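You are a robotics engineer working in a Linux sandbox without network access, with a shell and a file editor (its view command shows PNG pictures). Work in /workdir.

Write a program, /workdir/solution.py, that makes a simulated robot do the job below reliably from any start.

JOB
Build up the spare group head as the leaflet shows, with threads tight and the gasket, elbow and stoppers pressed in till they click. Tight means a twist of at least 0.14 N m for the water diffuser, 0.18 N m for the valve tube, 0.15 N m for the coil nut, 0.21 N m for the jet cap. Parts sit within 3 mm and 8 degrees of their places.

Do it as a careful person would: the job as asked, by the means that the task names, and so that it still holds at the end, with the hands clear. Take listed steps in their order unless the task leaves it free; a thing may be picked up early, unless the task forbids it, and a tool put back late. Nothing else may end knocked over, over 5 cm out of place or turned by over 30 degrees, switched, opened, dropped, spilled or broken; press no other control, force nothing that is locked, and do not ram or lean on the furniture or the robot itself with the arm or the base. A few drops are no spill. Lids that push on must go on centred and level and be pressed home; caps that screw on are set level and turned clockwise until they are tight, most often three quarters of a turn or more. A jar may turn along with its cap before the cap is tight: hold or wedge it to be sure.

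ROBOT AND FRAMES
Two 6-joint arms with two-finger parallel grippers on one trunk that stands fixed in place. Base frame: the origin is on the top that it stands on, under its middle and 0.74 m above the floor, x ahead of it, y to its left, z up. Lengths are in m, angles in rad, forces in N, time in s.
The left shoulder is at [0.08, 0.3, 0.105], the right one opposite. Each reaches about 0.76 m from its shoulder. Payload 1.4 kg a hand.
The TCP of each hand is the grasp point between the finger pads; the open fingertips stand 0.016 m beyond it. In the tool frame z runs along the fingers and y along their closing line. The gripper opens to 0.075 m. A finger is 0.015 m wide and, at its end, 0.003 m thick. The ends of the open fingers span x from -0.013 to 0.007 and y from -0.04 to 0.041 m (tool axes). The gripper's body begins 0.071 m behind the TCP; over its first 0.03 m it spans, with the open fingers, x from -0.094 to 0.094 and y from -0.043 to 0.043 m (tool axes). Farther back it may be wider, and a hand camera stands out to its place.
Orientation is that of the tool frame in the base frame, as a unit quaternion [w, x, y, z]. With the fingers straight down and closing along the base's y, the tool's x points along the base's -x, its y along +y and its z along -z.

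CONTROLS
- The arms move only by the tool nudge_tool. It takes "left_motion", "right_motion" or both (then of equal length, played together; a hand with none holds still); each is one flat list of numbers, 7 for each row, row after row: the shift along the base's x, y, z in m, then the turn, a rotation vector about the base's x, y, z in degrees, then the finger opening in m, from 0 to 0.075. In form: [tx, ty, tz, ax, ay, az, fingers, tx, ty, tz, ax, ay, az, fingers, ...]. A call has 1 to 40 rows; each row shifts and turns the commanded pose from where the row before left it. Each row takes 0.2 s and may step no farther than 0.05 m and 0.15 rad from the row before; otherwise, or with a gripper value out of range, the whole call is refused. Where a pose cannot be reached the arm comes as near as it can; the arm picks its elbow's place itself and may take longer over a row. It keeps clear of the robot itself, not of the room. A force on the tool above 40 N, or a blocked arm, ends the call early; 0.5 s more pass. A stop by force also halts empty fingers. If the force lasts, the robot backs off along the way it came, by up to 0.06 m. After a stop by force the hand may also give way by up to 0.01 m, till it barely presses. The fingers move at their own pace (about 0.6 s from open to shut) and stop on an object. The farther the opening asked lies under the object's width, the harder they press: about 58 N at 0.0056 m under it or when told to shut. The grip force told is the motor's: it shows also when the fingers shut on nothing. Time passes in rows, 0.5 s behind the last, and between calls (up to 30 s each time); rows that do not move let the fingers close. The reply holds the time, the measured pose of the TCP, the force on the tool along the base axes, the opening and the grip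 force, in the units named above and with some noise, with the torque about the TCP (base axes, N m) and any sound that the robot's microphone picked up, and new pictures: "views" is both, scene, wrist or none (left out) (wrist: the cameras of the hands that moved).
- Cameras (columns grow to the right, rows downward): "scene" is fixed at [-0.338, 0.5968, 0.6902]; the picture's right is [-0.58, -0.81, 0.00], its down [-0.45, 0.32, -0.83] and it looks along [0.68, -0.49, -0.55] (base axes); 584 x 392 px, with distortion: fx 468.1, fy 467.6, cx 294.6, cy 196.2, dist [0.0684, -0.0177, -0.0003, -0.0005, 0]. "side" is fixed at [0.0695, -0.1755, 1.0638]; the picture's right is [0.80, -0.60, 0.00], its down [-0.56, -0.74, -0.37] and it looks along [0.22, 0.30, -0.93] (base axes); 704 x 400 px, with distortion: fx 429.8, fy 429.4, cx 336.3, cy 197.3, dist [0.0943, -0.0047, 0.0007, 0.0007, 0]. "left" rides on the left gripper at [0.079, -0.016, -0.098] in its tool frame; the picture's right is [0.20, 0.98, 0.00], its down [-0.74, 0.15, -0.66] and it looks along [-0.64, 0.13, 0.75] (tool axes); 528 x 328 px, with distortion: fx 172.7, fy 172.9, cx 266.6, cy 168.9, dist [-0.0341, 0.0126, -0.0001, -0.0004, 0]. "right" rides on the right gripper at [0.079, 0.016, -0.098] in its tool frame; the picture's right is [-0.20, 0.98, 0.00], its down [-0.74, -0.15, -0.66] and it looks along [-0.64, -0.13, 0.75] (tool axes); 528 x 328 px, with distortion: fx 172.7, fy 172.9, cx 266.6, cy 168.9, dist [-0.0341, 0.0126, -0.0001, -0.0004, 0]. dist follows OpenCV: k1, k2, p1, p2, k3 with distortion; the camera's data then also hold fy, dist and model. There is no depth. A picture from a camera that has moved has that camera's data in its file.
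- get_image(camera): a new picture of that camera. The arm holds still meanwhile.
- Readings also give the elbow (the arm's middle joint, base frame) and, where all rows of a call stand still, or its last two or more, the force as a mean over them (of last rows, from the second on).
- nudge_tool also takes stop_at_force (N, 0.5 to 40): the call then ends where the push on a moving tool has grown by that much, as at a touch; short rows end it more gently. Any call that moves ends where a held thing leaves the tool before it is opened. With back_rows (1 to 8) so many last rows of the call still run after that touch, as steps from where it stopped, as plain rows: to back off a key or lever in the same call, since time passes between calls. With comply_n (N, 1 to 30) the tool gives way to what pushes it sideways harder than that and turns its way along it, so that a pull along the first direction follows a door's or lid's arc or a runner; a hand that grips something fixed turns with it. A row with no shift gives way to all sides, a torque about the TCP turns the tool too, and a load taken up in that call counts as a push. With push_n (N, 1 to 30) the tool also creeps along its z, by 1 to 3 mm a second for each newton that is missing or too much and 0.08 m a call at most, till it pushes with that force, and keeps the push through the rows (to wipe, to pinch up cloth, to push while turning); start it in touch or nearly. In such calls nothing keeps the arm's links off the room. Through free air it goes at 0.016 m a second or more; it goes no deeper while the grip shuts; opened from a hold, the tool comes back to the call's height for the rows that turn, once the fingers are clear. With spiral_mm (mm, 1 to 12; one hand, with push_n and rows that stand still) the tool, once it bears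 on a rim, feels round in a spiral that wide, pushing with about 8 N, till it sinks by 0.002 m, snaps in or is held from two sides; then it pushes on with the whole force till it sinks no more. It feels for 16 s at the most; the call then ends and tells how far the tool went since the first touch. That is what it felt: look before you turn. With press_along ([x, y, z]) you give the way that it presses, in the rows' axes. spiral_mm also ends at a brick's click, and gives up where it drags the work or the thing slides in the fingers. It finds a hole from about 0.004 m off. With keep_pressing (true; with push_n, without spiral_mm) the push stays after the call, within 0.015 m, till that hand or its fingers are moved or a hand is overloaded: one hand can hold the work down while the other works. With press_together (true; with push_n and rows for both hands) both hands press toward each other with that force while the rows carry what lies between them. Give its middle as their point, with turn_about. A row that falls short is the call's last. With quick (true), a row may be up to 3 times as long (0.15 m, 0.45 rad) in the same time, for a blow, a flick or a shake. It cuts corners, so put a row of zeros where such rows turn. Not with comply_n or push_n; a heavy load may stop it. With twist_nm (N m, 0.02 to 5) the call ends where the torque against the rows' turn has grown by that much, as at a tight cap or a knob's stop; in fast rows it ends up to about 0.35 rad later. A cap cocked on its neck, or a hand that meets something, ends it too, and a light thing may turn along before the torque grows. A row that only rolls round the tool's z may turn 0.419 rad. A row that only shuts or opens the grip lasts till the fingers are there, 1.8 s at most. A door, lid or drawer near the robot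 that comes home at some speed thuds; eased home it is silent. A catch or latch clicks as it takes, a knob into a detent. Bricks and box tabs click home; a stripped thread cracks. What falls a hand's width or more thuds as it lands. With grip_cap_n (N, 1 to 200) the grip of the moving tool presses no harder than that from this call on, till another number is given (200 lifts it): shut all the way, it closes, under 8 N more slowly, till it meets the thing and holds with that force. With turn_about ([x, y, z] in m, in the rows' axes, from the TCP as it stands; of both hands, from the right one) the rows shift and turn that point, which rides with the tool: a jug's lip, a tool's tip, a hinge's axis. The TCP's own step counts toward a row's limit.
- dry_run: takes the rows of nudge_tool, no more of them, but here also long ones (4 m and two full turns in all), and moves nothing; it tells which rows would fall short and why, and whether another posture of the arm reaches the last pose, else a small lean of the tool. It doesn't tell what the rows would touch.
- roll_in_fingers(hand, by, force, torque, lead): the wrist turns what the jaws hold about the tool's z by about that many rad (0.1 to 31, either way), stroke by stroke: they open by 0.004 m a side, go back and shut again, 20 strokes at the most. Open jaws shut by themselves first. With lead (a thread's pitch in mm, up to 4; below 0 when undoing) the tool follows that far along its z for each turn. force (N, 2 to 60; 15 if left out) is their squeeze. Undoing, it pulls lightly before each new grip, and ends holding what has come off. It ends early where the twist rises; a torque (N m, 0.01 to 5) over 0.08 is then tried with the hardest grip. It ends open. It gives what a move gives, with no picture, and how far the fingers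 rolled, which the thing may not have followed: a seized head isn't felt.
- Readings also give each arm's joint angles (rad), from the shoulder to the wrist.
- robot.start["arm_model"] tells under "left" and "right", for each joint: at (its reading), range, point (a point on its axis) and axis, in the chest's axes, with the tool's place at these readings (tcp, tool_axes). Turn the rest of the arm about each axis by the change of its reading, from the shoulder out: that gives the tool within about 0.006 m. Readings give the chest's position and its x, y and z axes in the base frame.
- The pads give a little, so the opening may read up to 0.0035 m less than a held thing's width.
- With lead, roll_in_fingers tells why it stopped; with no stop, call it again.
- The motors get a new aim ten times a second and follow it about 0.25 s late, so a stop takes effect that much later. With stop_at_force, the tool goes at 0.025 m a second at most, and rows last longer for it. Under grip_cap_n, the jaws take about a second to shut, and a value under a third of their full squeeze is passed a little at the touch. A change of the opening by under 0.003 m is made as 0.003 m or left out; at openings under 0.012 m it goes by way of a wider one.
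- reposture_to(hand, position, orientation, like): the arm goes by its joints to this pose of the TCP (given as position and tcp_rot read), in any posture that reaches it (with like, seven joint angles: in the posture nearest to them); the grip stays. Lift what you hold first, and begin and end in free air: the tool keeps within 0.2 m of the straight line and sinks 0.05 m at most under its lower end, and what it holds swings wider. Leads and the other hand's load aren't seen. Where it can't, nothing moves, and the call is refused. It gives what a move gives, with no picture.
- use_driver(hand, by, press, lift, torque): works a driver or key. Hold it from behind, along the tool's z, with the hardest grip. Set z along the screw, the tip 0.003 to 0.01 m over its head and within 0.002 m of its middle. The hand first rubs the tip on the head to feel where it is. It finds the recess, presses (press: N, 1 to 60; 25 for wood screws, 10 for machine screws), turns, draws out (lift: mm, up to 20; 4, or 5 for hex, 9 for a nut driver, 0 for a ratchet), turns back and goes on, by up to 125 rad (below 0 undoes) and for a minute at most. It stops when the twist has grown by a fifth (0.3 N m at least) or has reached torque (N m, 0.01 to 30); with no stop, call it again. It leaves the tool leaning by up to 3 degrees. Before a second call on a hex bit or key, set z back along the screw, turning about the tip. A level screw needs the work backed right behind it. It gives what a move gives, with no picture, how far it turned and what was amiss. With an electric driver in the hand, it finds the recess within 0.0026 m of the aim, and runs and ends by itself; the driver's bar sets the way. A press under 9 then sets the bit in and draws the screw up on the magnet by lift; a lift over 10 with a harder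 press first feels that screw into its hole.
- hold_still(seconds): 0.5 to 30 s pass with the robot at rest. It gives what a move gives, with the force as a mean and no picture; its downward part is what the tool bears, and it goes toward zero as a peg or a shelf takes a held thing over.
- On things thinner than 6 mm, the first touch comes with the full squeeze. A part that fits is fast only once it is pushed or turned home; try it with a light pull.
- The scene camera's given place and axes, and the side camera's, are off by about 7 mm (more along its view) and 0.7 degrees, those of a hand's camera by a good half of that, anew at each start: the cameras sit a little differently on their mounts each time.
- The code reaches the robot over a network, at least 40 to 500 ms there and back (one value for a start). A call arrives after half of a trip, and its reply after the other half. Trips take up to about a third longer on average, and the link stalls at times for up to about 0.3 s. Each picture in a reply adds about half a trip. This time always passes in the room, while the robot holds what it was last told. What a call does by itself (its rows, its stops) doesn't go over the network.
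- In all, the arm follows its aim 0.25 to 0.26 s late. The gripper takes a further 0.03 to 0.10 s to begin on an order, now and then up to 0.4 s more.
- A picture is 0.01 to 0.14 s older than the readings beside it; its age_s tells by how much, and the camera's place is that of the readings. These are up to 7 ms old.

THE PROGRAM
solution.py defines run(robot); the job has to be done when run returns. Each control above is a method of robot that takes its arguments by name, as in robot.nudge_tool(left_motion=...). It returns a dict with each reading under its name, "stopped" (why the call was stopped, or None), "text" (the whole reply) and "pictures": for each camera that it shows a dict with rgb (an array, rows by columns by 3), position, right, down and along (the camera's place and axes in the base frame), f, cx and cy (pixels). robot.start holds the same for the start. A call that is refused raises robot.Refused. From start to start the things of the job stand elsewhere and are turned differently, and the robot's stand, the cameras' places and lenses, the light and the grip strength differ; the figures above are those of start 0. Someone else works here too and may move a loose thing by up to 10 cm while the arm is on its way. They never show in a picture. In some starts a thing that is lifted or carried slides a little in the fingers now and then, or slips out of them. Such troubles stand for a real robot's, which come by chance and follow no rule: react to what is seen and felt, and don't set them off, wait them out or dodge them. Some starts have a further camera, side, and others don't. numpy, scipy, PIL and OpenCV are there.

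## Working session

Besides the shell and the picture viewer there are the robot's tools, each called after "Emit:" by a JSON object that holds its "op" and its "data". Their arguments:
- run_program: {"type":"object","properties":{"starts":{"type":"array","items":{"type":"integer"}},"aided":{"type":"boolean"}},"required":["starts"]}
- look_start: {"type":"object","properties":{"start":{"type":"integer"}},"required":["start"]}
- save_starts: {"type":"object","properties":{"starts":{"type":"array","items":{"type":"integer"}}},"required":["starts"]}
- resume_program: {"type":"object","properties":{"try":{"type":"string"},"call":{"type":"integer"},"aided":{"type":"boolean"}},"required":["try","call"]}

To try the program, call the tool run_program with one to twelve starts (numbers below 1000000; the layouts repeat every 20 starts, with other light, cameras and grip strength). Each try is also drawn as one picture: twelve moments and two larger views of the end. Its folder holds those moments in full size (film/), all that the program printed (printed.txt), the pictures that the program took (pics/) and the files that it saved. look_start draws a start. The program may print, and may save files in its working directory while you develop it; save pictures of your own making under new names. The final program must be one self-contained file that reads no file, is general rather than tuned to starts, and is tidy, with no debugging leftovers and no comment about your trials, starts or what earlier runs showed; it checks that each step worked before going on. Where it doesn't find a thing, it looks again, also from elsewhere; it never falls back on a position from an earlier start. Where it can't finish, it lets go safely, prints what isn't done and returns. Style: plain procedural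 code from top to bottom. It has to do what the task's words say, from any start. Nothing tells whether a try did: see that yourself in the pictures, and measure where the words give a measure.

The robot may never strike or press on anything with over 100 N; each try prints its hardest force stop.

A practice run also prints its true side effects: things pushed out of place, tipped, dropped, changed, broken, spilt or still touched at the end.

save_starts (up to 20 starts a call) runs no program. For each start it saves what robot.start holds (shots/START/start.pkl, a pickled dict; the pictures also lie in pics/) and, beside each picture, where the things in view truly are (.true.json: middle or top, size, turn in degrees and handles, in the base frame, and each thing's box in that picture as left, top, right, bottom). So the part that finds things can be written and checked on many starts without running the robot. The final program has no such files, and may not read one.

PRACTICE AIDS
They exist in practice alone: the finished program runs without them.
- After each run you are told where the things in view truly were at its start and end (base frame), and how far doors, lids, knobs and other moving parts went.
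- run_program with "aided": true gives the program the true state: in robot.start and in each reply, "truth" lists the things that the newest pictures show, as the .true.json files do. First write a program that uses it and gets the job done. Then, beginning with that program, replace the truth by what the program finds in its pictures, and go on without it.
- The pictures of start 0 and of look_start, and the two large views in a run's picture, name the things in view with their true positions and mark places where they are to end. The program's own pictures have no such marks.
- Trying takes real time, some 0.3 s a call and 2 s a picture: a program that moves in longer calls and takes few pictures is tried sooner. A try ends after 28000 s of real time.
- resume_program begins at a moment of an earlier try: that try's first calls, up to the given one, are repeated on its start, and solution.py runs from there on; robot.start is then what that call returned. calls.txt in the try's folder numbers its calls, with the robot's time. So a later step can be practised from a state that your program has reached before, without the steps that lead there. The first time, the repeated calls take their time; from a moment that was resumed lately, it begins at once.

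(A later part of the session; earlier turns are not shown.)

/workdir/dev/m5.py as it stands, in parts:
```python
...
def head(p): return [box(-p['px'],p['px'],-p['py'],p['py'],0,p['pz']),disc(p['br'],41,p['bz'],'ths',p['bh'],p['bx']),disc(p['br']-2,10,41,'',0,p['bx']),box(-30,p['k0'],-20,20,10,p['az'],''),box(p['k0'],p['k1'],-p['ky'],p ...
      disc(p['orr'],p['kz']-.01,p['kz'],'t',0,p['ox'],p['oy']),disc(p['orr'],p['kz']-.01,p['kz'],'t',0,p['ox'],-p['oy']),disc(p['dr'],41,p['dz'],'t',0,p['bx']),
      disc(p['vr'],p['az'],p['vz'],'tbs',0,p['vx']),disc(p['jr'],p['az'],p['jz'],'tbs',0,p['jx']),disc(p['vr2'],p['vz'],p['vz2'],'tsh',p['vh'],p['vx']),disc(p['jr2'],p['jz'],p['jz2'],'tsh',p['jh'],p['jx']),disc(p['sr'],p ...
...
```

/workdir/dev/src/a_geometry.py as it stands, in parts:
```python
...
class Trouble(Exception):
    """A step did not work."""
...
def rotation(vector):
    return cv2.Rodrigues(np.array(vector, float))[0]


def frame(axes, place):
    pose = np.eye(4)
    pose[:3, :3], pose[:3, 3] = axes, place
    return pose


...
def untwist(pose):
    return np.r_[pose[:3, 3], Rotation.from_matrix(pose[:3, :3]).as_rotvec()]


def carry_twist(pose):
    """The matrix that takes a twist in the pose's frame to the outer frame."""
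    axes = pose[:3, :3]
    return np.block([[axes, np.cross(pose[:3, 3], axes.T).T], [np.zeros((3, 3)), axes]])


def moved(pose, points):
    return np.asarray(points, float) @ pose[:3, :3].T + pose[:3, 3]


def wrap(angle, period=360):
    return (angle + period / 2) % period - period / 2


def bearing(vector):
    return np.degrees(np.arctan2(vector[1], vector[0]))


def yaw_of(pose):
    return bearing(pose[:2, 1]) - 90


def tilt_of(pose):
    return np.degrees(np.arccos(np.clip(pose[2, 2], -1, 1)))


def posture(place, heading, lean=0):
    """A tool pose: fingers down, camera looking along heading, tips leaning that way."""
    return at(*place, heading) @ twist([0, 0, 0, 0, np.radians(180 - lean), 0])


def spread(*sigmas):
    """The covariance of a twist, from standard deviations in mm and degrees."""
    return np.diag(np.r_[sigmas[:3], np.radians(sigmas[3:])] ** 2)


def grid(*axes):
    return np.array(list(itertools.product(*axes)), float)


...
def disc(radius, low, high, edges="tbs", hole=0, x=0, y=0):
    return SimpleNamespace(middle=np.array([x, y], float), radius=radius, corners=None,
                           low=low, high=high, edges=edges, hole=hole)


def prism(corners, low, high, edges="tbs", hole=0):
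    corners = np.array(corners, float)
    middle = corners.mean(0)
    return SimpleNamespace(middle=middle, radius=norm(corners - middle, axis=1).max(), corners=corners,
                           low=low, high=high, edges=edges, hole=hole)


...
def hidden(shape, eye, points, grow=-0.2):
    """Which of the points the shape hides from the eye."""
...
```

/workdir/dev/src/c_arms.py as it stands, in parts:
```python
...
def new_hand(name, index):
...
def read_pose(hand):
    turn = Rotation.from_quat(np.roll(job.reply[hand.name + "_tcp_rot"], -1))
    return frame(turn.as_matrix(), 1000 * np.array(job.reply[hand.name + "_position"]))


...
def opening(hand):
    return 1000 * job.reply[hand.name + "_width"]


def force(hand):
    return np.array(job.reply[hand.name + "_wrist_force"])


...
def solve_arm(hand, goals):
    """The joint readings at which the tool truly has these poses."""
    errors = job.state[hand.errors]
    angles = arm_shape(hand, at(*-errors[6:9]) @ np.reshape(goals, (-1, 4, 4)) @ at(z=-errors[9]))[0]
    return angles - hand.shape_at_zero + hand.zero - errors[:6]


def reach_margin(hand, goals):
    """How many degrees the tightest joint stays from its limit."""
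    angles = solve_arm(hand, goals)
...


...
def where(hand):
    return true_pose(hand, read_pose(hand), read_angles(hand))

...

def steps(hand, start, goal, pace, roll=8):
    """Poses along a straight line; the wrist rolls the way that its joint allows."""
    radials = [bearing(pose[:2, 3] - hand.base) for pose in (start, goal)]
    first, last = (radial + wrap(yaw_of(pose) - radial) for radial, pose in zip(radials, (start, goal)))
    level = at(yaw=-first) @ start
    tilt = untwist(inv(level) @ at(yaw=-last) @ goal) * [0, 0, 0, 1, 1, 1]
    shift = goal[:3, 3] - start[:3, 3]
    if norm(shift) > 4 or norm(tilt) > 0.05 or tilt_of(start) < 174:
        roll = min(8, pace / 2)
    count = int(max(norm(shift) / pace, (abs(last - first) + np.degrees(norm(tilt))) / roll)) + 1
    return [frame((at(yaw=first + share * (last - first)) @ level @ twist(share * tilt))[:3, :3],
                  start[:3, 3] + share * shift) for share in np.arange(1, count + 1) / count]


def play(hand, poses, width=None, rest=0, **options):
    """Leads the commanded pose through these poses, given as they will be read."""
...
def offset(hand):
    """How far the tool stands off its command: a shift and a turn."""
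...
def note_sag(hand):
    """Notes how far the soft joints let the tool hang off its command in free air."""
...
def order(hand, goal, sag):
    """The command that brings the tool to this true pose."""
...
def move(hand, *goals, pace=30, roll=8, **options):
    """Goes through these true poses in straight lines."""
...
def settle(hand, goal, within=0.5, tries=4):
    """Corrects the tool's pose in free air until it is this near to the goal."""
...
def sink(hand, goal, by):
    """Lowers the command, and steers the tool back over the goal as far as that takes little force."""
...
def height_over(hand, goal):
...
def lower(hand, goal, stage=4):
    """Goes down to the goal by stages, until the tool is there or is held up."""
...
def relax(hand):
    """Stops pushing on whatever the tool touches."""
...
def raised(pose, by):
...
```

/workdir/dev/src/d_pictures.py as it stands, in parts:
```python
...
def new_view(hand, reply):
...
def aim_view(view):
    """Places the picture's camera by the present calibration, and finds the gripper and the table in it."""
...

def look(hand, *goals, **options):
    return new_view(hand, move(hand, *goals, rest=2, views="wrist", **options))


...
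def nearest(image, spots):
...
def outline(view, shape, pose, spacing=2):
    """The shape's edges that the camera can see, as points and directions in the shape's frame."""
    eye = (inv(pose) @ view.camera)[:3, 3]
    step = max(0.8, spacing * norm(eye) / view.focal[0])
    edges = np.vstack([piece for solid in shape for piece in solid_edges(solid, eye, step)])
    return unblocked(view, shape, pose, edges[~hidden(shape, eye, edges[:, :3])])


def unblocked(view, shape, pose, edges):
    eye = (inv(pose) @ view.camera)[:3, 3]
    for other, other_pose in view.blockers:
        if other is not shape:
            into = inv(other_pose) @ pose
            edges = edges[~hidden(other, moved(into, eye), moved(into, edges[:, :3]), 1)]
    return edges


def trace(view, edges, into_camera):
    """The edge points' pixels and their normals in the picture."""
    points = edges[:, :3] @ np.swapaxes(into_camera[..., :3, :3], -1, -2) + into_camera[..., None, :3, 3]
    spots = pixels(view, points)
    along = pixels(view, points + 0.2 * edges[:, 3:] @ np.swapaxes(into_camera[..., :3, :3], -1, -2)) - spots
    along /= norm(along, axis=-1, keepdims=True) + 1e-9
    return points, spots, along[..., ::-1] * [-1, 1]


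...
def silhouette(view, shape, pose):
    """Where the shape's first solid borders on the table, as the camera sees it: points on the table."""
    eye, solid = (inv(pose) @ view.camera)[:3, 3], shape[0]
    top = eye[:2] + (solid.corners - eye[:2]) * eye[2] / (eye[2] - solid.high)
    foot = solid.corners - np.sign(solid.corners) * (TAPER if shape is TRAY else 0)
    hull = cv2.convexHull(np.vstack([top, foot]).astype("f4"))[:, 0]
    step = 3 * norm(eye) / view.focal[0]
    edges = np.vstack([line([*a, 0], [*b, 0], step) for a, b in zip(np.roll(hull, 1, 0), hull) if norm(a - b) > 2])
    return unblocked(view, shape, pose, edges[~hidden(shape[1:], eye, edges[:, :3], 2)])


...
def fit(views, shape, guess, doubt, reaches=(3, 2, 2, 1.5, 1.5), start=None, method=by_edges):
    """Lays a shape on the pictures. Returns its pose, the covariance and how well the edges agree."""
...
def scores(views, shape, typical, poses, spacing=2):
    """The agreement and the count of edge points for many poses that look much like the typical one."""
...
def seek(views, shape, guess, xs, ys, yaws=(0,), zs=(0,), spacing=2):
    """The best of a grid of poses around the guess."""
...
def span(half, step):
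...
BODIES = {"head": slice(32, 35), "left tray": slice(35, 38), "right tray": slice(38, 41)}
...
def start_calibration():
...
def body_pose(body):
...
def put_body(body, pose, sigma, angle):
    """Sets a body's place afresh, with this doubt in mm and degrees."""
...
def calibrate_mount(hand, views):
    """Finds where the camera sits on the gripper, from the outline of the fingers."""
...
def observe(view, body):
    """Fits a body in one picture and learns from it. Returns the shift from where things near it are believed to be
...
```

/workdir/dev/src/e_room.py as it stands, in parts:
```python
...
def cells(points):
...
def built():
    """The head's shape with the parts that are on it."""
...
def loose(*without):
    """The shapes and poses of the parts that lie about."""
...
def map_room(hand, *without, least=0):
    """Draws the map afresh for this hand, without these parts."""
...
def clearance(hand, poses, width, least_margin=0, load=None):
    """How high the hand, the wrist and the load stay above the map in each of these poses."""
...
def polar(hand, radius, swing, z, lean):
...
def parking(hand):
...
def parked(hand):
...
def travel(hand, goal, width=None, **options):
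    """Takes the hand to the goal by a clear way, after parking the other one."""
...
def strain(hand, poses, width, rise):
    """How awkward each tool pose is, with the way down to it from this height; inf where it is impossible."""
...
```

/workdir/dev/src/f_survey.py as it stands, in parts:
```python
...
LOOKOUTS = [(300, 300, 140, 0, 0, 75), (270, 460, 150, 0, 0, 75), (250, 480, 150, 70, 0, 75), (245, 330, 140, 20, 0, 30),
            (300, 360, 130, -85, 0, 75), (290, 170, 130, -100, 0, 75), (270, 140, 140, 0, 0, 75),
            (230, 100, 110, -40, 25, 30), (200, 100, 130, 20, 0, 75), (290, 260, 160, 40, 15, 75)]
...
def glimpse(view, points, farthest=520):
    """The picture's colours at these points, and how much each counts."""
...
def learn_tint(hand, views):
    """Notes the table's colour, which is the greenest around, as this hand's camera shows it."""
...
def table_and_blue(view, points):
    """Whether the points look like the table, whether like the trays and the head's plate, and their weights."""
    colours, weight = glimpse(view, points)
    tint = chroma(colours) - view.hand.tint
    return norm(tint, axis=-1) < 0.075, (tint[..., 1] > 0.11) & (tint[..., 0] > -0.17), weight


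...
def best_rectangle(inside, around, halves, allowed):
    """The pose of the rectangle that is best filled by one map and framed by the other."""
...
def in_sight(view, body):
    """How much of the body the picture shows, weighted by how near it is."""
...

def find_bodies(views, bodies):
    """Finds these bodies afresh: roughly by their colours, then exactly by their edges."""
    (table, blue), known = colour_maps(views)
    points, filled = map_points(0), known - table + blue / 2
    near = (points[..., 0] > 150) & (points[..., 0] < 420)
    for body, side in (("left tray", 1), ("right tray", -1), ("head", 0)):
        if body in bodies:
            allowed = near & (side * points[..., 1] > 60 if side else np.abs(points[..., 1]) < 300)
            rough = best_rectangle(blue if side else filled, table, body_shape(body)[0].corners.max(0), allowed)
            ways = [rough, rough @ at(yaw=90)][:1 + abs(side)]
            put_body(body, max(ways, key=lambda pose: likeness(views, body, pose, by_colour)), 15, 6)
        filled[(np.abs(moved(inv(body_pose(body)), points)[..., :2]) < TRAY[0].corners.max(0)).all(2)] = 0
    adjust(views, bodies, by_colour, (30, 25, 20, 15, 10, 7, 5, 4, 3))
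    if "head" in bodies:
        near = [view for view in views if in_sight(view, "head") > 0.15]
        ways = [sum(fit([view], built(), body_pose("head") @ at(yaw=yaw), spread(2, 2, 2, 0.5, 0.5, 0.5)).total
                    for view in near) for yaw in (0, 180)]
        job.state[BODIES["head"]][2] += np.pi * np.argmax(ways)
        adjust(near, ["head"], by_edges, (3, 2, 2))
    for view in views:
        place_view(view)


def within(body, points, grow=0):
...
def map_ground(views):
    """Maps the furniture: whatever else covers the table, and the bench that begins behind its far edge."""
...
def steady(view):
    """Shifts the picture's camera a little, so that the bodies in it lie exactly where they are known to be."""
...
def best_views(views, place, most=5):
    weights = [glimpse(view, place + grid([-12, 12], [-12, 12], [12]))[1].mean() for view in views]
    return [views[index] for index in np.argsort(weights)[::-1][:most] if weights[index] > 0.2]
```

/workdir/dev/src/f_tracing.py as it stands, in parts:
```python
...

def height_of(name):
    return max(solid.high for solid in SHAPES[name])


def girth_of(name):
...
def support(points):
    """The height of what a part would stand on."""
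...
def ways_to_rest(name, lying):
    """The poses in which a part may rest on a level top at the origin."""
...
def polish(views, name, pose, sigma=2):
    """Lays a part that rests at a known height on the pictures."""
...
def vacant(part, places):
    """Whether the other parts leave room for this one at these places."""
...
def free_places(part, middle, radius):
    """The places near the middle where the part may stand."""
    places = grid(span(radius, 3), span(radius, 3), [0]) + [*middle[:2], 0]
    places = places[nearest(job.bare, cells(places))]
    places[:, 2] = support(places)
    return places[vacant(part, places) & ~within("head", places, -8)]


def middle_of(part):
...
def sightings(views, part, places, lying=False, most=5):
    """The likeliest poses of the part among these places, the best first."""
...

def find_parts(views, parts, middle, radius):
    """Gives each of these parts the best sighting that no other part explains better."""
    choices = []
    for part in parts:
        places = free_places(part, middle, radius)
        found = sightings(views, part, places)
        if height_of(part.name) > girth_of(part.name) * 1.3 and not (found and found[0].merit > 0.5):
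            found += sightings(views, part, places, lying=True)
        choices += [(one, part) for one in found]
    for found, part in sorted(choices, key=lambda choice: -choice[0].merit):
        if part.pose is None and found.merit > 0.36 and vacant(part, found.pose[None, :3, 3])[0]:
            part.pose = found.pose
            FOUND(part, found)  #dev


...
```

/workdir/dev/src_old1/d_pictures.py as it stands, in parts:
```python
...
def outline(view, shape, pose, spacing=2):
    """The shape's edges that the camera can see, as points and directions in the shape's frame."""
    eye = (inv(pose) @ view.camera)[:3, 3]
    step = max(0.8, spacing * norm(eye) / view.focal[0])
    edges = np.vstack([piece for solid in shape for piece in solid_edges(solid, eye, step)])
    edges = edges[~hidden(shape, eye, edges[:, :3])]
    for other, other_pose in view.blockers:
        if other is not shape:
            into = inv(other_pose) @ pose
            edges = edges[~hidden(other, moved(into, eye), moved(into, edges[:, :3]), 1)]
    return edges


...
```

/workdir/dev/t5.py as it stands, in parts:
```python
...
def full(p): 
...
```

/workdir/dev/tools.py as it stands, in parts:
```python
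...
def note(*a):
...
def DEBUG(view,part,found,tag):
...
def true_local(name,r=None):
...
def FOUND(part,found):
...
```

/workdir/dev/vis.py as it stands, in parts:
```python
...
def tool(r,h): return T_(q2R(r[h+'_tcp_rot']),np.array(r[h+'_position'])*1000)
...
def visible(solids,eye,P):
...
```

```bash
cd /workdir/dev; python - <<'E'
def sub(f,a,b):
    s=open('src/'+f).read();assert s.count(a)==1,(f,a,s.count(a));open('src/'+f,'w').write(s.replace(a,b))
s=open('src/d_pictures.py').read()
a,b=s.index('def unblocked('),s.index('def trace(')
s=s[:a]+'''def visible(view, points, own=None):
    """Which of the points none of the picture's blockers hides, apart from their own shape."""
    flat = points.reshape(-1, 3)
    clear = np.ones(len(flat), bool)
    for shape, pose in view.blockers:
        if shape is not own:
            clear &= ~hidden(shape, (inv(pose) @ view.camera)[:3, 3], moved(inv(pose), flat), 1)
    return clear.reshape(points.shape[:-1])


'''+s[b:]
s=s.replace('''    return unblocked(view, shape, pose, edges[~hidden(shape, eye, edges[:, :3])])''','''    edges = edges[~hidden(shape, eye, edges[:, :3])]
    return edges[visible(view, moved(pose, edges[:, :3]), shape)]''')
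s=s.replace('''    return unblocked(view, shape, pose, edges[~hidden(shape[1:], eye, edges[:, :3], 2)])''','''    return edges[~hidden(shape[1:], eye, edges[:, :3], 2) & visible(view, moved(pose, edges[:, :3]))]''')
s=s.replace('''def look(hand, *goals, **options):
    return new_view(hand, move(hand, *goals, rest=2, views="wrist", **options))''','''def look(hand, *goals, rest=2, **options):
    return new_view(hand, move(hand, *goals, rest=rest, views="wrist", **options))''')
open('src/d_pictures.py','w').write(s)
sub('f_survey.py','''def find_bodies(views, bodies):
    """Finds these bodies afresh: roughly by their colours, then exactly by their edges."""''','''def find_bodies(views, bodies, radius):
    """Finds these bodies afresh, this far from where they were: roughly by colour, then exactly by their edges."""''')
sub('f_survey.py','''            rough = best_rectangle(''','''            allowed &= norm(points - body_pose(body)[:3, 3], axis=2) < radius
            rough = best_rectangle(''')
sub('f_survey.py','''    weights = [glimpse(view, place + grid([-12, 12], [-12, 12], [12]))[1].mean() for view in views]
''','''    points = place + grid([-12, 12], [-12, 12], [12])
    weights = [(glimpse(view, points)[1] * visible(view, points)).mean() for view in views]
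''')
sub('f_tracing.py','''        colours, weight = glimpse(view, points)
''','''        colours, weight = glimpse(view, points)
        weight = weight * visible(view, points)
''')
sub('f_tracing.py','''    return places[vacant(part, places) & ~within("head", places, -8)]''','''    barred = within("head", places, -8)
    if part.handled:
        barred = hidden(built()[1:], np.array([0, 0, 1e5]), moved(inv(body_pose("head")), places), 3)
    return places[vacant(part, places) & ~barred]''')
s=open('src/f_tracing.py').read()
s=s[:s.index('def find_parts(')]+'''def candidates(views, part, middle, radius):
    """The likeliest poses of the part near the middle, standing or lying, the best first."""
    places = free_places(part, middle, radius)
    found = sightings(views, part, places)
    if height_of(part.name) > girth_of(part.name) * 1.3 and (part.handled or not found or found[0].merit < SURE):
        found += sightings(views, part, places, lying=True)
    return sorted(found, key=lambda one: -one.merit)


def find_parts(views, parts):
    """Gives each of these parts the best sighting that no other part explains better."""
    choices = [(found, part) for part in parts for found in candidates(views, part, MIDDLE, 700)]
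    for found, part in sorted(choices, key=lambda choice: -choice[0].merit):
        if part.pose is None and found.merit > LIKELY and vacant(part, found.pose[None, :3, 3])[0]:
            part.pose = found.pose
            FOUND(part, found)  #dev


def prepare(views):
    """Makes the pictures ready for finding parts in them."""
    for view in views:
        steady(view)
        view.blockers = [(built(), body_pose("head"))]
    return views


def survey():
    """Looks the table over with both hands, calibrates them, and finds the head, the trays and the parts."""
    views = [new_view(hand, job.reply) for hand in job.hands]
    for hand in job.hands:
        own = []
        for x, y, z, heading, lean, width in LOOKOUTS:
            own.append(look(hand, posture([x, hand.side * y, z], hand.side * heading, lean), width=width, pace=45))
        move(hand, parking(hand), pace=45)
        calibrate_mount(hand, own[:5])
        for view in own:
            aim_view(view)
        learn_tint(hand, own)
        views += own
    for view in views:
        aim_view(view)
    find_bodies(views, BODIES, 1000)
    map_ground(views)
    prepare(views)
    for names in BY_SIZE:
        find_parts(views, [part for part in job.parts if part.name in names])


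def look_around(places, turns=(-70, 0, 70)):
    """Pictures of these places from several sides, each by the nearest empty hand."""
    views = []
    for place, turn in itertools.product(places, turns):
        hand = min(job.hands, key=lambda hand: (hand.held is not None, norm(place[:2] - hand.base)))
        radial = bearing(place[:2] - hand.base)
        choices = grid(np.arange(170, 520, 25), span(30, 7.5), place[2] + np.array([80, 100, 125, 155]), [-15, 0, 15, 30])
        poses = np.array([posture(polar(hand, out, radial + swing, z, 0)[:3, 3], radial + turn, lean)
                          for out, swing, z, lean in choices])
        ahead = (inv(poses @ hand.camera) @ [*place, 1])[:, :3]
        cost = norm(ahead, axis=1) + 250 * norm(ahead / norm(ahead, axis=1)[:, None] - [0, -0.3, 0.954], axis=1)
        map_room(hand, least=50)
        cost[~(reach_margin(hand, poses) > 3) | (clearance(hand, poses, 75, 2) < 5)] = np.inf
        if np.isfinite(cost.min()):
            views.append(new_view(hand, travel(hand, poses[cost.argmin()], 75, rest=2, views="wrist")))
    return views


def find_again(body):
    """Finds a body that has been moved, and takes along the parts that were on it."""
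    before = body_pose(body)
    riders = [part for part in job.parts if part.pose is not None and within(body, middle_of(part))]
    find_bodies(look_around(before[:3, 3] + grid([0], [-70, 70], [30])), [body], 140)
    if body != "head":
        put_body(body, body_pose(body) @ at(yaw=180 * (before[:2, 0] @ body_pose(body)[:2, 0] < 0)), 1.5, 0.7)
    for part in riders:
        part.pose = body_pose(body) @ inv(before) @ part.pose
    note("  found again", body, (body_pose(body) - before)[:2, 3].round(), round(yaw_of(inv(before) @ body_pose(body))))  #dev


def search_views(places):
    """Looks round these places, and goes after any body that is not where it was."""
    views = look_around([np.array([*place[:2], 15]) for place in places])
    for body in BODIES:
        showing = [view for view in views if in_sight(view, body) > 0.25]
        if showing and all(observe(view, body) is None for view in showing):
            find_again(body)
    return prepare(views)


def look_for(part):
    """Searches for a part ever more widely from where it was last, and looks closely at whatever resembles it."""
    part.pose, last, best = None, part.last, SimpleNamespace(merit=LIKELY, pose=None)
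    ring = last + np.array([[0, 130, 0], [0, -130, 0], [-100, 0, 0]])
    everywhere = grid([250], [-480, -330, -170, 0, 170, 330, 480], [0])
    for places, radius in (([last], 125), (ring, 250), (everywhere, 1000)):
        for found in candidates(search_views(places), part, last, radius)[:3]:
            place = found.pose[:3, 3]
            if len(places) == 1 and norm((place - last)[:2]) < 5:
                found.merit += 0.12
            elif found.merit > 0.3 and (len(places) > 1 or norm((place - last)[:2]) > 45):
                found = max(candidates(search_views([place]), part, place, 25), key=lambda one: one.merit, default=best)
            note("  candidate", found.pose if found.pose is None else found.pose[:3, 3].round(), "%.2f" % found.merit, true_local(part.name))  #dev
            best = max(best, found, key=lambda one: one.merit)
            if best.merit > SURE:
                break
        if best.merit > SURE:
            break
    if best.pose is None:
        raise Trouble("the %s is nowhere to be seen" % part.name)
    part.pose, part.seen_closely = best.pose, True
    FOUND(part, best)  #dev


def sight_head(view):
    """Returns the head's pose as this picture shows it."""
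    shift = observe(view, "head")
    if shift is None:
        believed = body_pose("head")
        put_body("head", seek([view], built(), believed, span(18, 2), span(18, 2), span(9, 1.5), spacing=6), 2, 1)
        shift = observe(view, "head")
        if shift is None:
            put_body("head", believed, 2, 1)
            job.head_lost = True
            raise Trouble("the head is not where it was")
    return shift @ body_pose("head")
'''
s=s.replace('''def height_of(name):''','''MIDDLE = np.array([280, 0, 0])
LIKELY, SURE = 0.36, 0.55


def height_of(name):''',1)
open('src/f_tracing.py','w').write(s)
E
cat > src/g_handling.py <<'E'


# ---------------------------------------------------------------- planning a carry

def lies(part):
    return tilt_of(part.pose) > 45


def is_thin(part):
    return height_of(part.name) < 4


def leans_for(part):
    """The angles between the fingers and the part's axis that are worth trying."""
    if lies(part):
        return [side * lean for side in (1, -1) for lean in (45, 50, 55, 60, 65, 70, 80, 90, 100)]
    return [0, 5, 10, 15, 20, 25, 30, 35, 40, -10, -20]


def grips(part, lean, lift):
    """The tool's poses, in the part's frame, in which it may hold the part."""
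    how, headings = part.how, np.arange(0, 360, 10)
    if lies(part):
        headings = bearing(part.pose[2, :2]) + np.array([0, 180])
    elif how.turn == 180:
        headings = np.add.outer([90, 270], span(30, 15)).ravel()
    elif how.turn:
        headings = np.arange(0, 360, how.turn) + 90
    return np.array([posture([0, 0, how.hold], heading, lean) @ at(0, aside, how.depth - TIP - lift)
                     for heading in headings for aside in {how.aside, -how.aside}])


def pick_strain(hand, part, poses):
    return strain(hand, poses, min(75, part.how.width + 9), 30)


def place_strain(hand, part, poses, rise):
    return strain(hand, at(z=4) @ poses, part.how.width + 5, rise)


def pick_costs(hand, part):
    """For each lean of the tool, the grips with which the hand can take the part, and their costs."""
    choices = []
    for lean in leans_for(part):
        for lift in (0, 1.5, 3):
            holds = grips(part, lean, lift)
            cost = pick_strain(hand, part, part.pose @ holds) + 2 * lift
            usable = np.flatnonzero(np.isfinite(cost)) if part.how.keyed else np.argsort(cost)[:1]
            choices += [(cost[index], holds[index]) for index in usable if np.isfinite(cost[index])]
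            if np.isfinite(cost.min()):
                break
    return sorted(choices, key=lambda choice: choice[0])


def plan_carry(part, targets, rise, onward=0):
    """The least awkward way to take the part to one of the targets, coming down on it from this height."""
    best = SimpleNamespace(cost=np.inf)
    for hand in job.hands:
        map_room(hand, part)
        for pick, hold in pick_costs(hand, part):
            if pick < best.cost:
                cost = pick + place_strain(hand, part, targets @ hold, rise) + onward
                if cost.min() < best.cost:
                    best = SimpleNamespace(cost=cost.min(), hand=hand, hold=hold, target=targets[cost.argmin()])
    return best


def seats(part):
    """The poses in which the fingers may leave the part on the head."""
    how = part.how
    return np.array([body_pose("head") @ how.seat @ at(z=how.drop, yaw=yaw) for yaw in range(0, 1 if how.keyed else 360, 10)])


def approach_of(how):
    """From how high above the place where it is let go a part is brought down on the head."""
    return how.entry - how.seat[2, 3] - how.drop + 3


def resting_places(part, level):
    """Poses on the bare table, well clear of everything, for a part that rests at the origin in the level pose."""
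    map_room(job.hands[0], part)
    places = grid(np.arange(150, 420, 25), np.arange(-300, 301, 25), [0])
    room = cv2.distanceTransform(((job.heights[0] == 0) & job.bare).astype("u1"), cv2.DIST_L2, 3) * CELL
    places = places[nearest(room, cells(places)) > girth_of(part.name) + 18]
    return np.array([at(*place, yaw) @ level for place in places for yaw in range(0, 360, 20)]).reshape(-1, 4, 4)


def plan_relay(part):
    """A carry to a place on the table from which the part can then be fitted."""
    middle = middle_of(part)
    poses = resting_places(part, at(-middle[0], -middle[1], -support(middle)) @ part.pose)
    onward = np.full(len(poses), np.inf)
    for hand, lean in itertools.product(job.hands if len(poses) else [], leans_for(part)):
        map_room(hand, part)
        for hold in grips(part, lean, 1.5)[:None if lies(part) or part.how.keyed else 1]:
            fitting = place_strain(hand, part, seats(part) @ hold, approach_of(part.how) + 8).min()
            if fitting < np.inf:
                onward = np.minimum(onward, fitting + pick_strain(hand, part, poses @ hold))
    plan = plan_carry(part, poses[onward < np.inf], 30, onward[onward < np.inf]) if np.isfinite(onward).any() else None
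    if plan is None or plan.cost == np.inf:
        raise Trouble("neither arm can bring the %s to the head" % part.name)
    return plan


# ---------------------------------------------------------------- picking up and putting down

def sight_part(view, part):
    """Fits a resting part in a close picture, at the height at which that picture shows the tray or the head."""
    body = max(BODIES, key=lambda body: in_sight(view, body))
    view.blockers = loose(part)
    shift = observe(view, body) if in_sight(view, body) > 0.1 else None
    guess = part.pose
    if shift is not None:
        guess = at(*moved(shift, guess[:3, 3]) - guess[:3, 3]) @ guess
    found = polish([view], part.name, guess, 4)
    if found.match < 0.35:
        farther = polish([view], part.name, guess, 10)
        found = farther if farther.match > found.match + 0.15 else found
    found.turn = np.degrees(untwist(found.pose @ inv(guess))[5])
    found.pose = at(*found.pose[:3, 3], found.turn) @ frame(guess[:3, :3], 0)
    return found


def holds_part(hand, part):
    return part.how.width - 5 < opening(hand) < part.how.width * 1.16 + 2


def pick_up(hand, part, hold):
    """Takes the part. Returns False without touching it if it lies otherwise than the grip was planned for."""
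    how = part.how
    travel(hand, raised(part.pose @ hold, 32), min(75, how.width + 12))
    note_sag(hand)
    view = look(hand, raised(part.pose @ hold, 32), pace=8)
    found = sight_part(view, part)
    DEBUG(view, part, found, "pick")  #dev
    trusted, part.seen_closely = part.seen_closely, False
    if found.match < 0.2 and not trusted:
        part.pose = None
        raise Trouble("the %s is not where it was" % part.name)
    shifted = norm(found.pose[:3, 3] - part.pose[:3, 3])
    part.pose = found.pose if found.match > 0.1 else part.pose
    if found.match > 0.2 and (abs(found.turn) > 15 or shifted > 9):
        return False
    goal = raised(part.pose @ hold, -part.deeper)
    settle(hand, raised(goal, 12), 0.7, 3)
    if lies(part) or is_thin(part) and part.pose[2, 3] < support(middle_of(part)) + 4:
        lower(hand, raised(goal, -6))
        relax(hand)
    else:
        move(hand, goal, pace=5)
        settle(hand, goal, 0.7, 3)
    view = look(hand, width=0, rest=8, grip_cap_n=how.squeeze)
    note("  gripped", job.robot.n, round(opening(hand), 1), job.reply[hand.name + "_grasp_force"], (where(hand)[:3, 3] - goal[:3, 3]).round(1))  #dev
    if not holds_part(hand, part):
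        part.deeper = min(part.deeper + 1.5, 3) * is_thin(part)
        raise Trouble("the fingers missed the %s" % part.name)
    guess = view.tool @ at(0, (inv(hold) - inv(view.tool) @ part.pose)[1, 3], 0) @ inv(view.tool) @ part.pose
    held = carry_twist(inv(guess) @ frame(view.tool[:3, :3], guess[:3, 3]))
    found = fit([view], SHAPES[part.name], guess, held @ spread(0.8, 0.2, 0.3, 0.2, 0.5, 4 * bool(how.turn) + 0.01) @ held.T)
    DEBUG(view, part, found, "low")  #dev
    hand.held, part.grip, part.pose, part.handled = part, inv(view.tool) @ found.pose, None, True
    see_load(hand, look(hand, raised(where(hand), 32), pace=10))
    return True


def see_load(hand, view):
    """Checks that the part is still in the fingers, and follows it if it sits otherwise in them than believed."""
    part = hand.held
    shape, pose = SHAPES[part.name], view.tool @ part.grip
    if not holds_part(hand, part):
        raise Trouble("the %s has slipped out" % part.name)
    ahead = at(yaw=yaw_of(view.tool))[:3, 0]
    shifts = [way * ahead for way in np.r_[0, -1.5:3.6:0.5]] + [[0, 0, -slide] for slide in np.arange(2, 12, 0.5)]
    total, count = scores([view], shape, pose, [at(*shift) @ pose for shift in shifts])
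    merits = total / (count + 10)
    DEBUG(view, part, SimpleNamespace(pose=pose, match=merits[0], count=count[0]), "held %s:%.2f" % (np.round([np.dot(shifts[merits.argmax()], ahead), shifts[merits.argmax()][2]], 1), merits.max()))  #dev
    if merits.max() > max(0.25, merits[0] + 0.1):
        part.grip = inv(view.tool) @ at(*shifts[merits.argmax()]) @ pose


def release(hand):
    """Takes the strain off and opens the fingers."""
    part = hand.held
    relax(hand)
    part.pose, hand.held = where(hand) @ part.grip, None
    part.last = middle_of(part)
    play(hand, [], min(75, opening(hand) + 8), rest=3)
    note("  open", job.robot.n, true_local(part.name))  #dev


def put_down(hand, pose):
    part = hand.held
    see_load(hand, new_view(hand, travel(hand, raised(pose, 32) @ inv(part.grip), rest=2, views="wrist")))
    settle(hand, raised(pose, 12) @ inv(part.grip), 1, 3)
    lower(hand, raised(pose, -5) @ inv(part.grip))
    release(hand)
    part.pose = at(*part.pose[:2, 3] - pose[:2, 3]) @ pose
    move(hand, raised(where(hand), 35), pace=10)


def set_aside(hand):
    """Puts the held part down on the table, upright if the arm can manage that, else as it hangs."""
    part = hand.held
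    now = where(hand) @ part.grip
    level = at() if tilt_of(now) < 30 or tilt_of(part.grip) > 140 else ways_to_rest(part.name, True)[0]
    level = level @ at(yaw=bearing(level[2, :2]) - bearing(-part.grip[2, :2]))
    poses = resting_places(part, level)
    map_room(hand, part)
    cost = place_strain(hand, part, poses @ inv(part.grip), 30) + norm(poses[:, :3, 3] - now[:3, 3], axis=1) / 50
    if not np.isfinite(cost).any():
        raise Trouble("no place to put the %s down" % part.name)
    put_down(hand, poses[cost.argmin()])


# ---------------------------------------------------------------- fitting

# Where a part that is held up is tried next: ahead of the hand's camera and to its left.
PECKS = [(-1.8, 0), (1.8, 0), (0, 1.8), (0, -1.8), (-3.5, 0), (3.5, 0), (-2, 2), (2, -2), (2, 2), (-2, -2)]


def line_up(hand, seat):
    """Brings the held part over its seat, which is given in the head's frame. Returns the tool's goal on the seat."""
    part, rise = hand.held, approach_of(hand.held.how)
    goal = body_pose("head") @ seat @ inv(part.grip)
    travel(hand, raised(goal, rise + 14))
    for height in (rise + 14, rise + 1):
        note_sag(hand)
        view = look(hand, raised(goal, height), pace=8)
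        see_load(hand, view)
        view.blockers = [(SHAPES[part.name], view.tool @ part.grip)] + loose()
        goal = sight_head(view) @ seat @ inv(part.grip)
    settle(hand, raised(goal, rise), 0.5)
    note("  over", job.robot.n, true_local(part.name))  #dev
    return goal


def push(hand, goal, most):
    """Bears down until something clicks or the force is this great. Tells whether it clicked."""
    clicks = job.clicks
    for _ in range(25):
        sink(hand, goal, 5)
        note("  push", job.robot.n, (where(hand)[:3, 3] - goal[:3, 3]).round(1), force(hand), true_local(job.current.name))  #dev
        if job.clicks > clicks or force(hand)[2] > most or height_over(hand, goal) < -7:
            break
    return job.clicks > clicks


def insert(hand, seat):
    """Lowers the held part on its seat, trying beside it wherever it is held up, and lets it go."""
    part, clicks = hand.held, job.clicks
    how, goal = part.how, line_up(hand, seat)
    slack, beyond = how.slack + part.deeper, 0 if how.press else 3
    spot, middle, lowest, pecks = goal, goal, np.inf, []
    for _ in range(18):
        lower(hand, raised(spot, -beyond), 6 if height_over(hand, goal) > 30 else 4)
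        if height_over(hand, goal) > slack and is_thin(part) and spot is middle:
            play(hand, [], rest=2, push_n=12, spiral_mm=3, press_along=[0, 0, -1])
            note("  felt", job.robot.n, (where(hand)[:3, 3] - goal[:3, 3]).round(1), force(hand), true_local(how.name))  #dev
        height = height_over(hand, goal)
        if not holds_part(hand, part):
            raise Trouble("the %s has slipped out" % part.name)
        if height < slack:
            if how.press == 0 and job.clicks == clicks:
                push(hand, at(*(where(hand) - goal)[:2, 3]) @ goal, 30)
            part.placed, part.clicked = True, job.clicks > clicks
            return release(hand)
        if height < lowest - 3:
            middle, lowest, pecks = at(*(where(hand) - goal)[:2, 3]) @ goal, height, list(PECKS)
        if not pecks:
            break
        spot = at(*moved(at(yaw=yaw_of(goal)), [*pecks.pop(0), 0])) @ middle
        note("  peck", job.robot.n, round(height, 1), len(pecks))  #dev
        move(hand, raised(where(hand), 4), raised(spot, height + 4), pace=6)
        sink(hand, spot, 0)
    raise Trouble("the %s does not go on" % how.name)


def on_seat(views, part, head):
    """How well the pictures show the part on its seat, and at which height above it they show it best."""
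    shape, seat = SHAPES[part.name], head @ part.how.seat
    seat = seat @ at(yaw=yaw_of(inv(seat) @ part.pose))
    rises, shifts, merits = np.arange(-2, part.how.entry - part.how.seat[2, 3] + 3), grid([-1, 0, 1], [-1, 0, 1]), []
    for view in views:
        view.blockers = [(built(), head)]
    for rise in rises:
        total, count = scores(views, shape, raised(seat, rise), [at(*shift, rise) @ seat for shift in shifts])
        merits.append((total / (count + 10) - 0.03 * norm(shifts, axis=1)).max())
    best, seated = np.argmax(merits), np.max(np.array(merits)[rises < part.how.drop + 4])
    DEBUG(views[0], part, SimpleNamespace(pose=raised(seat, rises[best]), match=merits[best], count=0), "insp %d" % rises[best])  #dev
    note("  inspect", np.round(merits[:14], 2), true_local(part.name))  #dev
    return SimpleNamespace(seated=seated, match=merits[best], pose=raised(seat, rises[best]))


def inspect(hand, part):
    """Checks that a part that was let go sits on its seat; if not, notes where it is instead."""
    view = look(hand, raised(where(hand), 30), pace=10)
    view.blockers = [(SHAPES[part.name], body_pose("head") @ part.how.seat)] + loose(part)
    found = on_seat([view], part, sight_head(view))
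    if found.seated < 0.2 or found.match > found.seated + 0.1:
        place = moved(body_pose("head") @ part.how.seat, [0, 0, height_of(part.name) / 2])
        views = [view] + look_around([place], (-60, 60))
        for view in views[1:]:
            shift = observe(view, "head")
            view.camera = view.camera if shift is None else inv(shift) @ view.camera
        found = on_seat(views, part, body_pose("head"))
        elsewhere = candidates(views, part, place, 130) if found.match < 0.2 else []
        note("  elsewhere", [(one.pose[:3, 3].round(), round(one.merit, 2)) for one in elsewhere[:2]])  #dev
        if elsewhere and elsewhere[0].merit > SURE:
            part.placed, part.pose, part.last = False, None, elsewhere[0].pose[:3, 3]
            raise Trouble("the %s has fallen off" % part.name)
        if found.match > max(0.25, found.seated + 0.1):
            part.placed, part.pose = False, found.pose
            raise Trouble("the %s sits too high" % part.name)


def sweep(hand, part, width):
    """How far the hand can turn a part on the head clockwise in one stroke, and the pose to begin in."""
    best, how = SimpleNamespace(worth=0, stroke=0), part.how
    map_room(hand, part)
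    for lean in (0, 10, 20, 30):
        poses = np.array([at(*part.pose[:3, 3]) @ posture([0, 0, how.hold], -heading, lean) @ at(z=how.depth - TIP)
                          for heading in range(0, 360, 5)])
        roll = np.degrees(solve_arm(hand, poses)[:, 5])
        free = np.isfinite(strain(hand, at(z=3) @ poses, width, 0)) & (np.abs(roll) < 110)
        for first in np.flatnonzero(free):
            stroke = 5 * (np.roll(free, -first).argmin() - 1)
            if stroke - 2 * lean > best.worth:
                best = SimpleNamespace(worth=stroke - 2 * lean, stroke=stroke, start=poses[first])
        if best.stroke >= 60:
            break
    return best


def turning(hand, place, angles, lead=0):
    """The commands that turn the tool clockwise about an upright axis, sinking by the lead for each degree."""
    read_true = read_pose(hand) @ inv(where(hand))
    pivot = moved(read_true, place) - offset(hand)[:3]
    return [at(*pivot - [0, 0, lead * angle]) @ frame(rotation(-np.radians(angle) * read_true[:3, 2]), 0) @ at(*-pivot) @ hand.aim
            for angle in angles]


def tighten(hand, place, torque):
    """Turns on in small steps as long as the part resists. Tells whether it reached the torque."""
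    felt = [0]
    for count in range(14):
        felt.append(play(hand, turning(hand, place, [2.5]), rest=1)[hand.name + "_wrist_torque"][2])
        if min(felt[-2:]) > torque or count > 3 and max(felt[-2:]) < 0.2:
            break
    note("  tighten", np.round(felt, 2), true_local(job.current.name), true_local("solenoid coil") if job.current.name == "coil nut" else "")  #dev
    return min(felt[-2:]) > torque


def screw(part):
    """Turns a part that sits on its thread clockwise, stroke by stroke, until it is tight. Returns the hand."""
    how, width, lead = part.how, part.how.width + 12, part.how.drop / part.how.thread
    seat, last = body_pose("head") @ how.seat, max(how.thread, part.turned) + 600
    part.pose = raised(seat, max(0, how.drop - lead * part.turned))
    hand = max(job.hands, key=lambda hand: sweep(hand, part, width).worth - norm(where(hand)[:3, 3] - seat[:3, 3]) / 10)
    if sweep(hand, part, width).stroke < 20:
        raise Trouble("no room to turn the %s" % part.name)
    view = new_view(hand, travel(hand, raised(sweep(hand, part, width).start, 25), width, rest=2, views="wrist"))
    view.blockers = [(SHAPES[part.name], part.pose)] + loose(part)
    seat = sight_head(view) @ how.seat
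    plan = None
    while part.turned < last:
        part.pose = raised(seat, max(0, how.drop - lead * part.turned))
        first, plan = plan is None, sweep(hand, part, width)
        if plan.stroke < 15:
            raise Trouble("no room to turn the %s" % part.name)
        if first:
            settle(hand, raised(plan.start, 12), 1, 2)
            sag = hand.sag
        hand.sag = sag
        play(hand, steps(hand, hand.aim, order(hand, raised(plan.start, 1), sag), 8, 22, 12), width)
        settle(hand, plan.start, 1, 3)
        sag, heading = hand.sag, yaw_of(where(hand))
        play(hand, [], 0, rest=5, grip_cap_n=200)
        if not holds_part(hand, part):
            raise Trouble("the fingers missed the %s" % part.name)
        fast = np.clip(how.thread - 200 - part.turned, 0, plan.stroke) // 20 * 20
        angles = np.r_[np.arange(20, fast + 1, 20), np.arange(fast + 8, plan.stroke + 1, 8)]
        poses = turning(hand, part.pose[:3, 3], angles, lead)
        reply = play(hand, [raised(pose, -1.5 * (part.turned < 300)) for pose in poses], twist_nm=0.2)
        note("  stroke", job.robot.n, hand.name, round(part.turned), plan.stroke, (where(hand)[:3, 3] - plan.start[:3, 3]).round(1), round(opening(hand), 1), job.reply[hand.name + "_wrist_torque"], true_local(part.name), true_local("solenoid coil") if part.name == "coil nut" else "")  #dev
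        if reply["stopped"]:
            play(hand, [raised(hand.aim, -sag[2])])
        tight = reply["stopped"] and tighten(hand, part.pose[:3, 3], how.torque + 0.22)
        part.turned += max(20, (heading - yaw_of(where(hand)) + 60) % 360 - 60)
        if tight:
            relax(hand)
        play(hand, [], width, rest=2)
        if tight:
            note("  tight after", round(part.turned))  #dev
            return hand
    raise Trouble("the %s did not come tight" % part.name)


def press(part):
    """Pushes a part that lies on its seat home with the fingertips, from up to three sides. Returns the hand."""
    how, choices, tried = part.how, [], []
    top = how.seat @ at(z=height_of(part.name))
    for hand, lean in itertools.product(job.hands, (0, 10, 20, 30)):
        map_room(hand, part)
        poses = np.array([top @ posture([0, 0, 0], heading, lean) @ at(z=-TIP) for heading in range(0, 360, 10)])
        cost = strain(hand, at(z=12) @ body_pose("head") @ poses, how.press, 20) + 2 * parked(hand) + lean / 3
        choices += [(one, hand, pose) for one, pose in zip(cost, poses) if one < np.inf]
    for _, hand, pose in sorted(choices, key=lambda choice: choice[0]):
        if all(abs(wrap(yaw_of(pose) - heading, 180)) > 50 for heading in tried):
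            tried.append(yaw_of(pose))
            view = new_view(hand, travel(hand, raised(body_pose("head") @ pose, 30), max(how.press, 40), rest=2, views="wrist"))
            view.blockers = [(SHAPES[part.name], part.pose)] + loose(part)
            goal = sight_head(view) @ pose
            play(hand, [], how.press, rest=3)
            settle(hand, raised(goal, 14))
            part.clicked = push(hand, goal, 33)
            move(hand, raised(where(hand), 15), pace=10)
            if part.clicked:
                return hand
    raise Trouble("the %s did not click" % part.name)
E
cat > src/h_job.py <<'E'


# ---------------------------------------------------------------- the job

def fetch(part):
    """Finds the part and takes it with a hand that can fit it, by way of the table if need be."""
    for _ in range(6):
        if part.pose is None:
            look_for(part)
        part.last = middle_of(part)
        plan = plan_carry(part, seats(part), approach_of(part.how) + 8)
        direct = plan.cost < 45
        if not direct:
            plan = plan_relay(part)
        note(" plan", job.robot.n, plan.hand.name, "cost %.1f lean %.0f" % (plan.cost, 180 - tilt_of(plan.hold)), "direct" if direct else plan.target[:3, 3])  #dev
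        if pick_up(plan.hand, part, plan.hold):
            if direct:
                return plan.hand, inv(body_pose("head")) @ plan.target
            put_down(plan.hand, plan.target)
    raise Trouble("the %s could not be fetched" % part.name)


def add_to_head(part):
    """Makes a fitted part a piece of the head's shape."""
    how = part.how
    for solid in SHAPES[part.name]:
        low, high = solid.low + how.seat[2, 3], solid.high + how.seat[2, 3]
        if solid.corners is not None and how.keyed:
            job.added.append(prism(solid.corners + how.seat[:2, 3], low, high, "", solid.hole))
        else:
            edges = solid.edges.replace("b", "") if solid.corners is None else ""
            job.added.append(disc(solid.radius, low, high, edges, solid.hole, *how.seat[:2, 3]))
    job.parts = [other for other in job.parts if other is not part]


def recover(part):
    """Gets the hands clear after a step that went wrong, and notes whether the part has been lost."""
    for hand in job.hands:
        if not parked(hand) or hand.held is not None:
            move(hand, where(hand), pace=6, rest=4)
            if hand.held is not None and opening(hand) < part.how.width - 5:
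                part.last, hand.held = where(hand)[:3, 3], None
            if hand.held is None:
                play(hand, [], min(75, max(opening(hand), part.how.width) + 8), rest=3)
            goals = [raised(where(hand), by) for by in (25, 12, 0)]
            move(hand, goals[np.argmax(reach_margin(hand, goals) > -8)], pace=10)
    if job.head_lost:
        job.head_lost = False
        find_again("head")


def fit_part(part):
    """One step of the leaflet. After a mishap it goes on from wherever the part then is."""
    how, hand, seat, refused = part.how, None, None, 0
    for attempt in range(8):
        try:
            if attempt:
                recover(part)
            if hand is not None and hand.held is not None and (seat is None or refused > 1):
                set_aside(hand)
            if part.placed and attempt and not part.clicked:
                inspect(hand, part)
            if not part.placed:
                if hand is None or hand.held is None:
                    hand, seat, refused = None, None, 0
                    hand, seat = fetch(part)
                refused += 1
                insert(hand, seat)
                if not how.torque and how.press is None:
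                    inspect(hand, part)
            if how.torque:
                hand = screw(part)
            elif how.press is not None and not part.clicked:
                hand = press(part)
            return add_to_head(part)
        except (Trouble, job.robot.Refused) as trouble:
            note("TROUBLE", job.robot.n, trouble, true_local(part.name))  #dev
            hand = next((one for one in job.hands if one.held is not None), hand)
            reason = trouble
    raise Trouble(reason)


def start_job(robot):
    job.robot, job.reply, job.clicks, job.added, job.head_lost = robot, dict(robot.start), 0, [], False
    start_calibration()
    job.hands = [new_hand("left", 0), new_hand("right", 1)]
    job.parts = [SimpleNamespace(name=how.name, how=how, pose=None, last=MIDDLE, seen_closely=False, handled=False,
                                 deeper=0, placed=False, turned=0, clicked=False) for how in LEAFLET]


def finish():
    """Puts down what a hand still holds and takes both hands away from the work."""
    for hand in job.hands:
        if hand.held is not None:
            set_aside(hand)
    for hand in job.hands:
        if not parked(hand):
            travel(hand, parking(hand))
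E
python - <<'E'
f='/workdir/dev/src/c_arms.py';s=open(f).read()
s=s.replace('''def steps(hand, start, goal, pace, roll=8):
    """Poses along a straight line; the wrist rolls the way that its joint allows."""''','''def steps(hand, start, goal, pace, roll=8):
    """Poses along a straight line; the wrist rolls the way that its joint allows."""''')
open(f,'w').write(s)
E
grep -n "def steps" -A16 src/c_arms.py
```

```text
122:def steps(hand, start, goal, pace, roll=8):
123-    """Poses along a straight line; the wrist rolls the way that its joint allows."""
124-    radials = [bearing(pose[:2, 3] - hand.base) for pose in (start, goal)]
125-    first, last = (radial + wrap(yaw_of(pose) - radial) for radial, pose in zip(radials, (start, goal)))
126-    level = at(yaw=-first) @ start
127-    tilt = untwist(inv(level) @ at(yaw=-last) @ goal) * [0, 0, 0, 1, 1, 1]
128-    shift = goal[:3, 3] - start[:3, 3]
129-    if norm(shift) > 4 or norm(tilt) > 0.05 or tilt_of(start) < 174:
130-        roll = min(8, pace / 2)
131-    count = int(max(norm(shift) / pace, (abs(last - first) + np.degrees(norm(tilt))) / roll)) + 1
132-    return [frame((at(yaw=first + share * (last - first)) @ level @ twist(share * tilt))[:3, :3],
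133-                  start[:3, 3] + share * shift) for share in np.arange(1, count + 1) / count]
134-
135-
136-def play(hand, poses, width=None, rest=0, **options):
137-    """Leads the commanded pose through these poses, given as they will be read."""
138-    hand.width = hand.width if width is None else float(np.clip(width, 0, 75))
```

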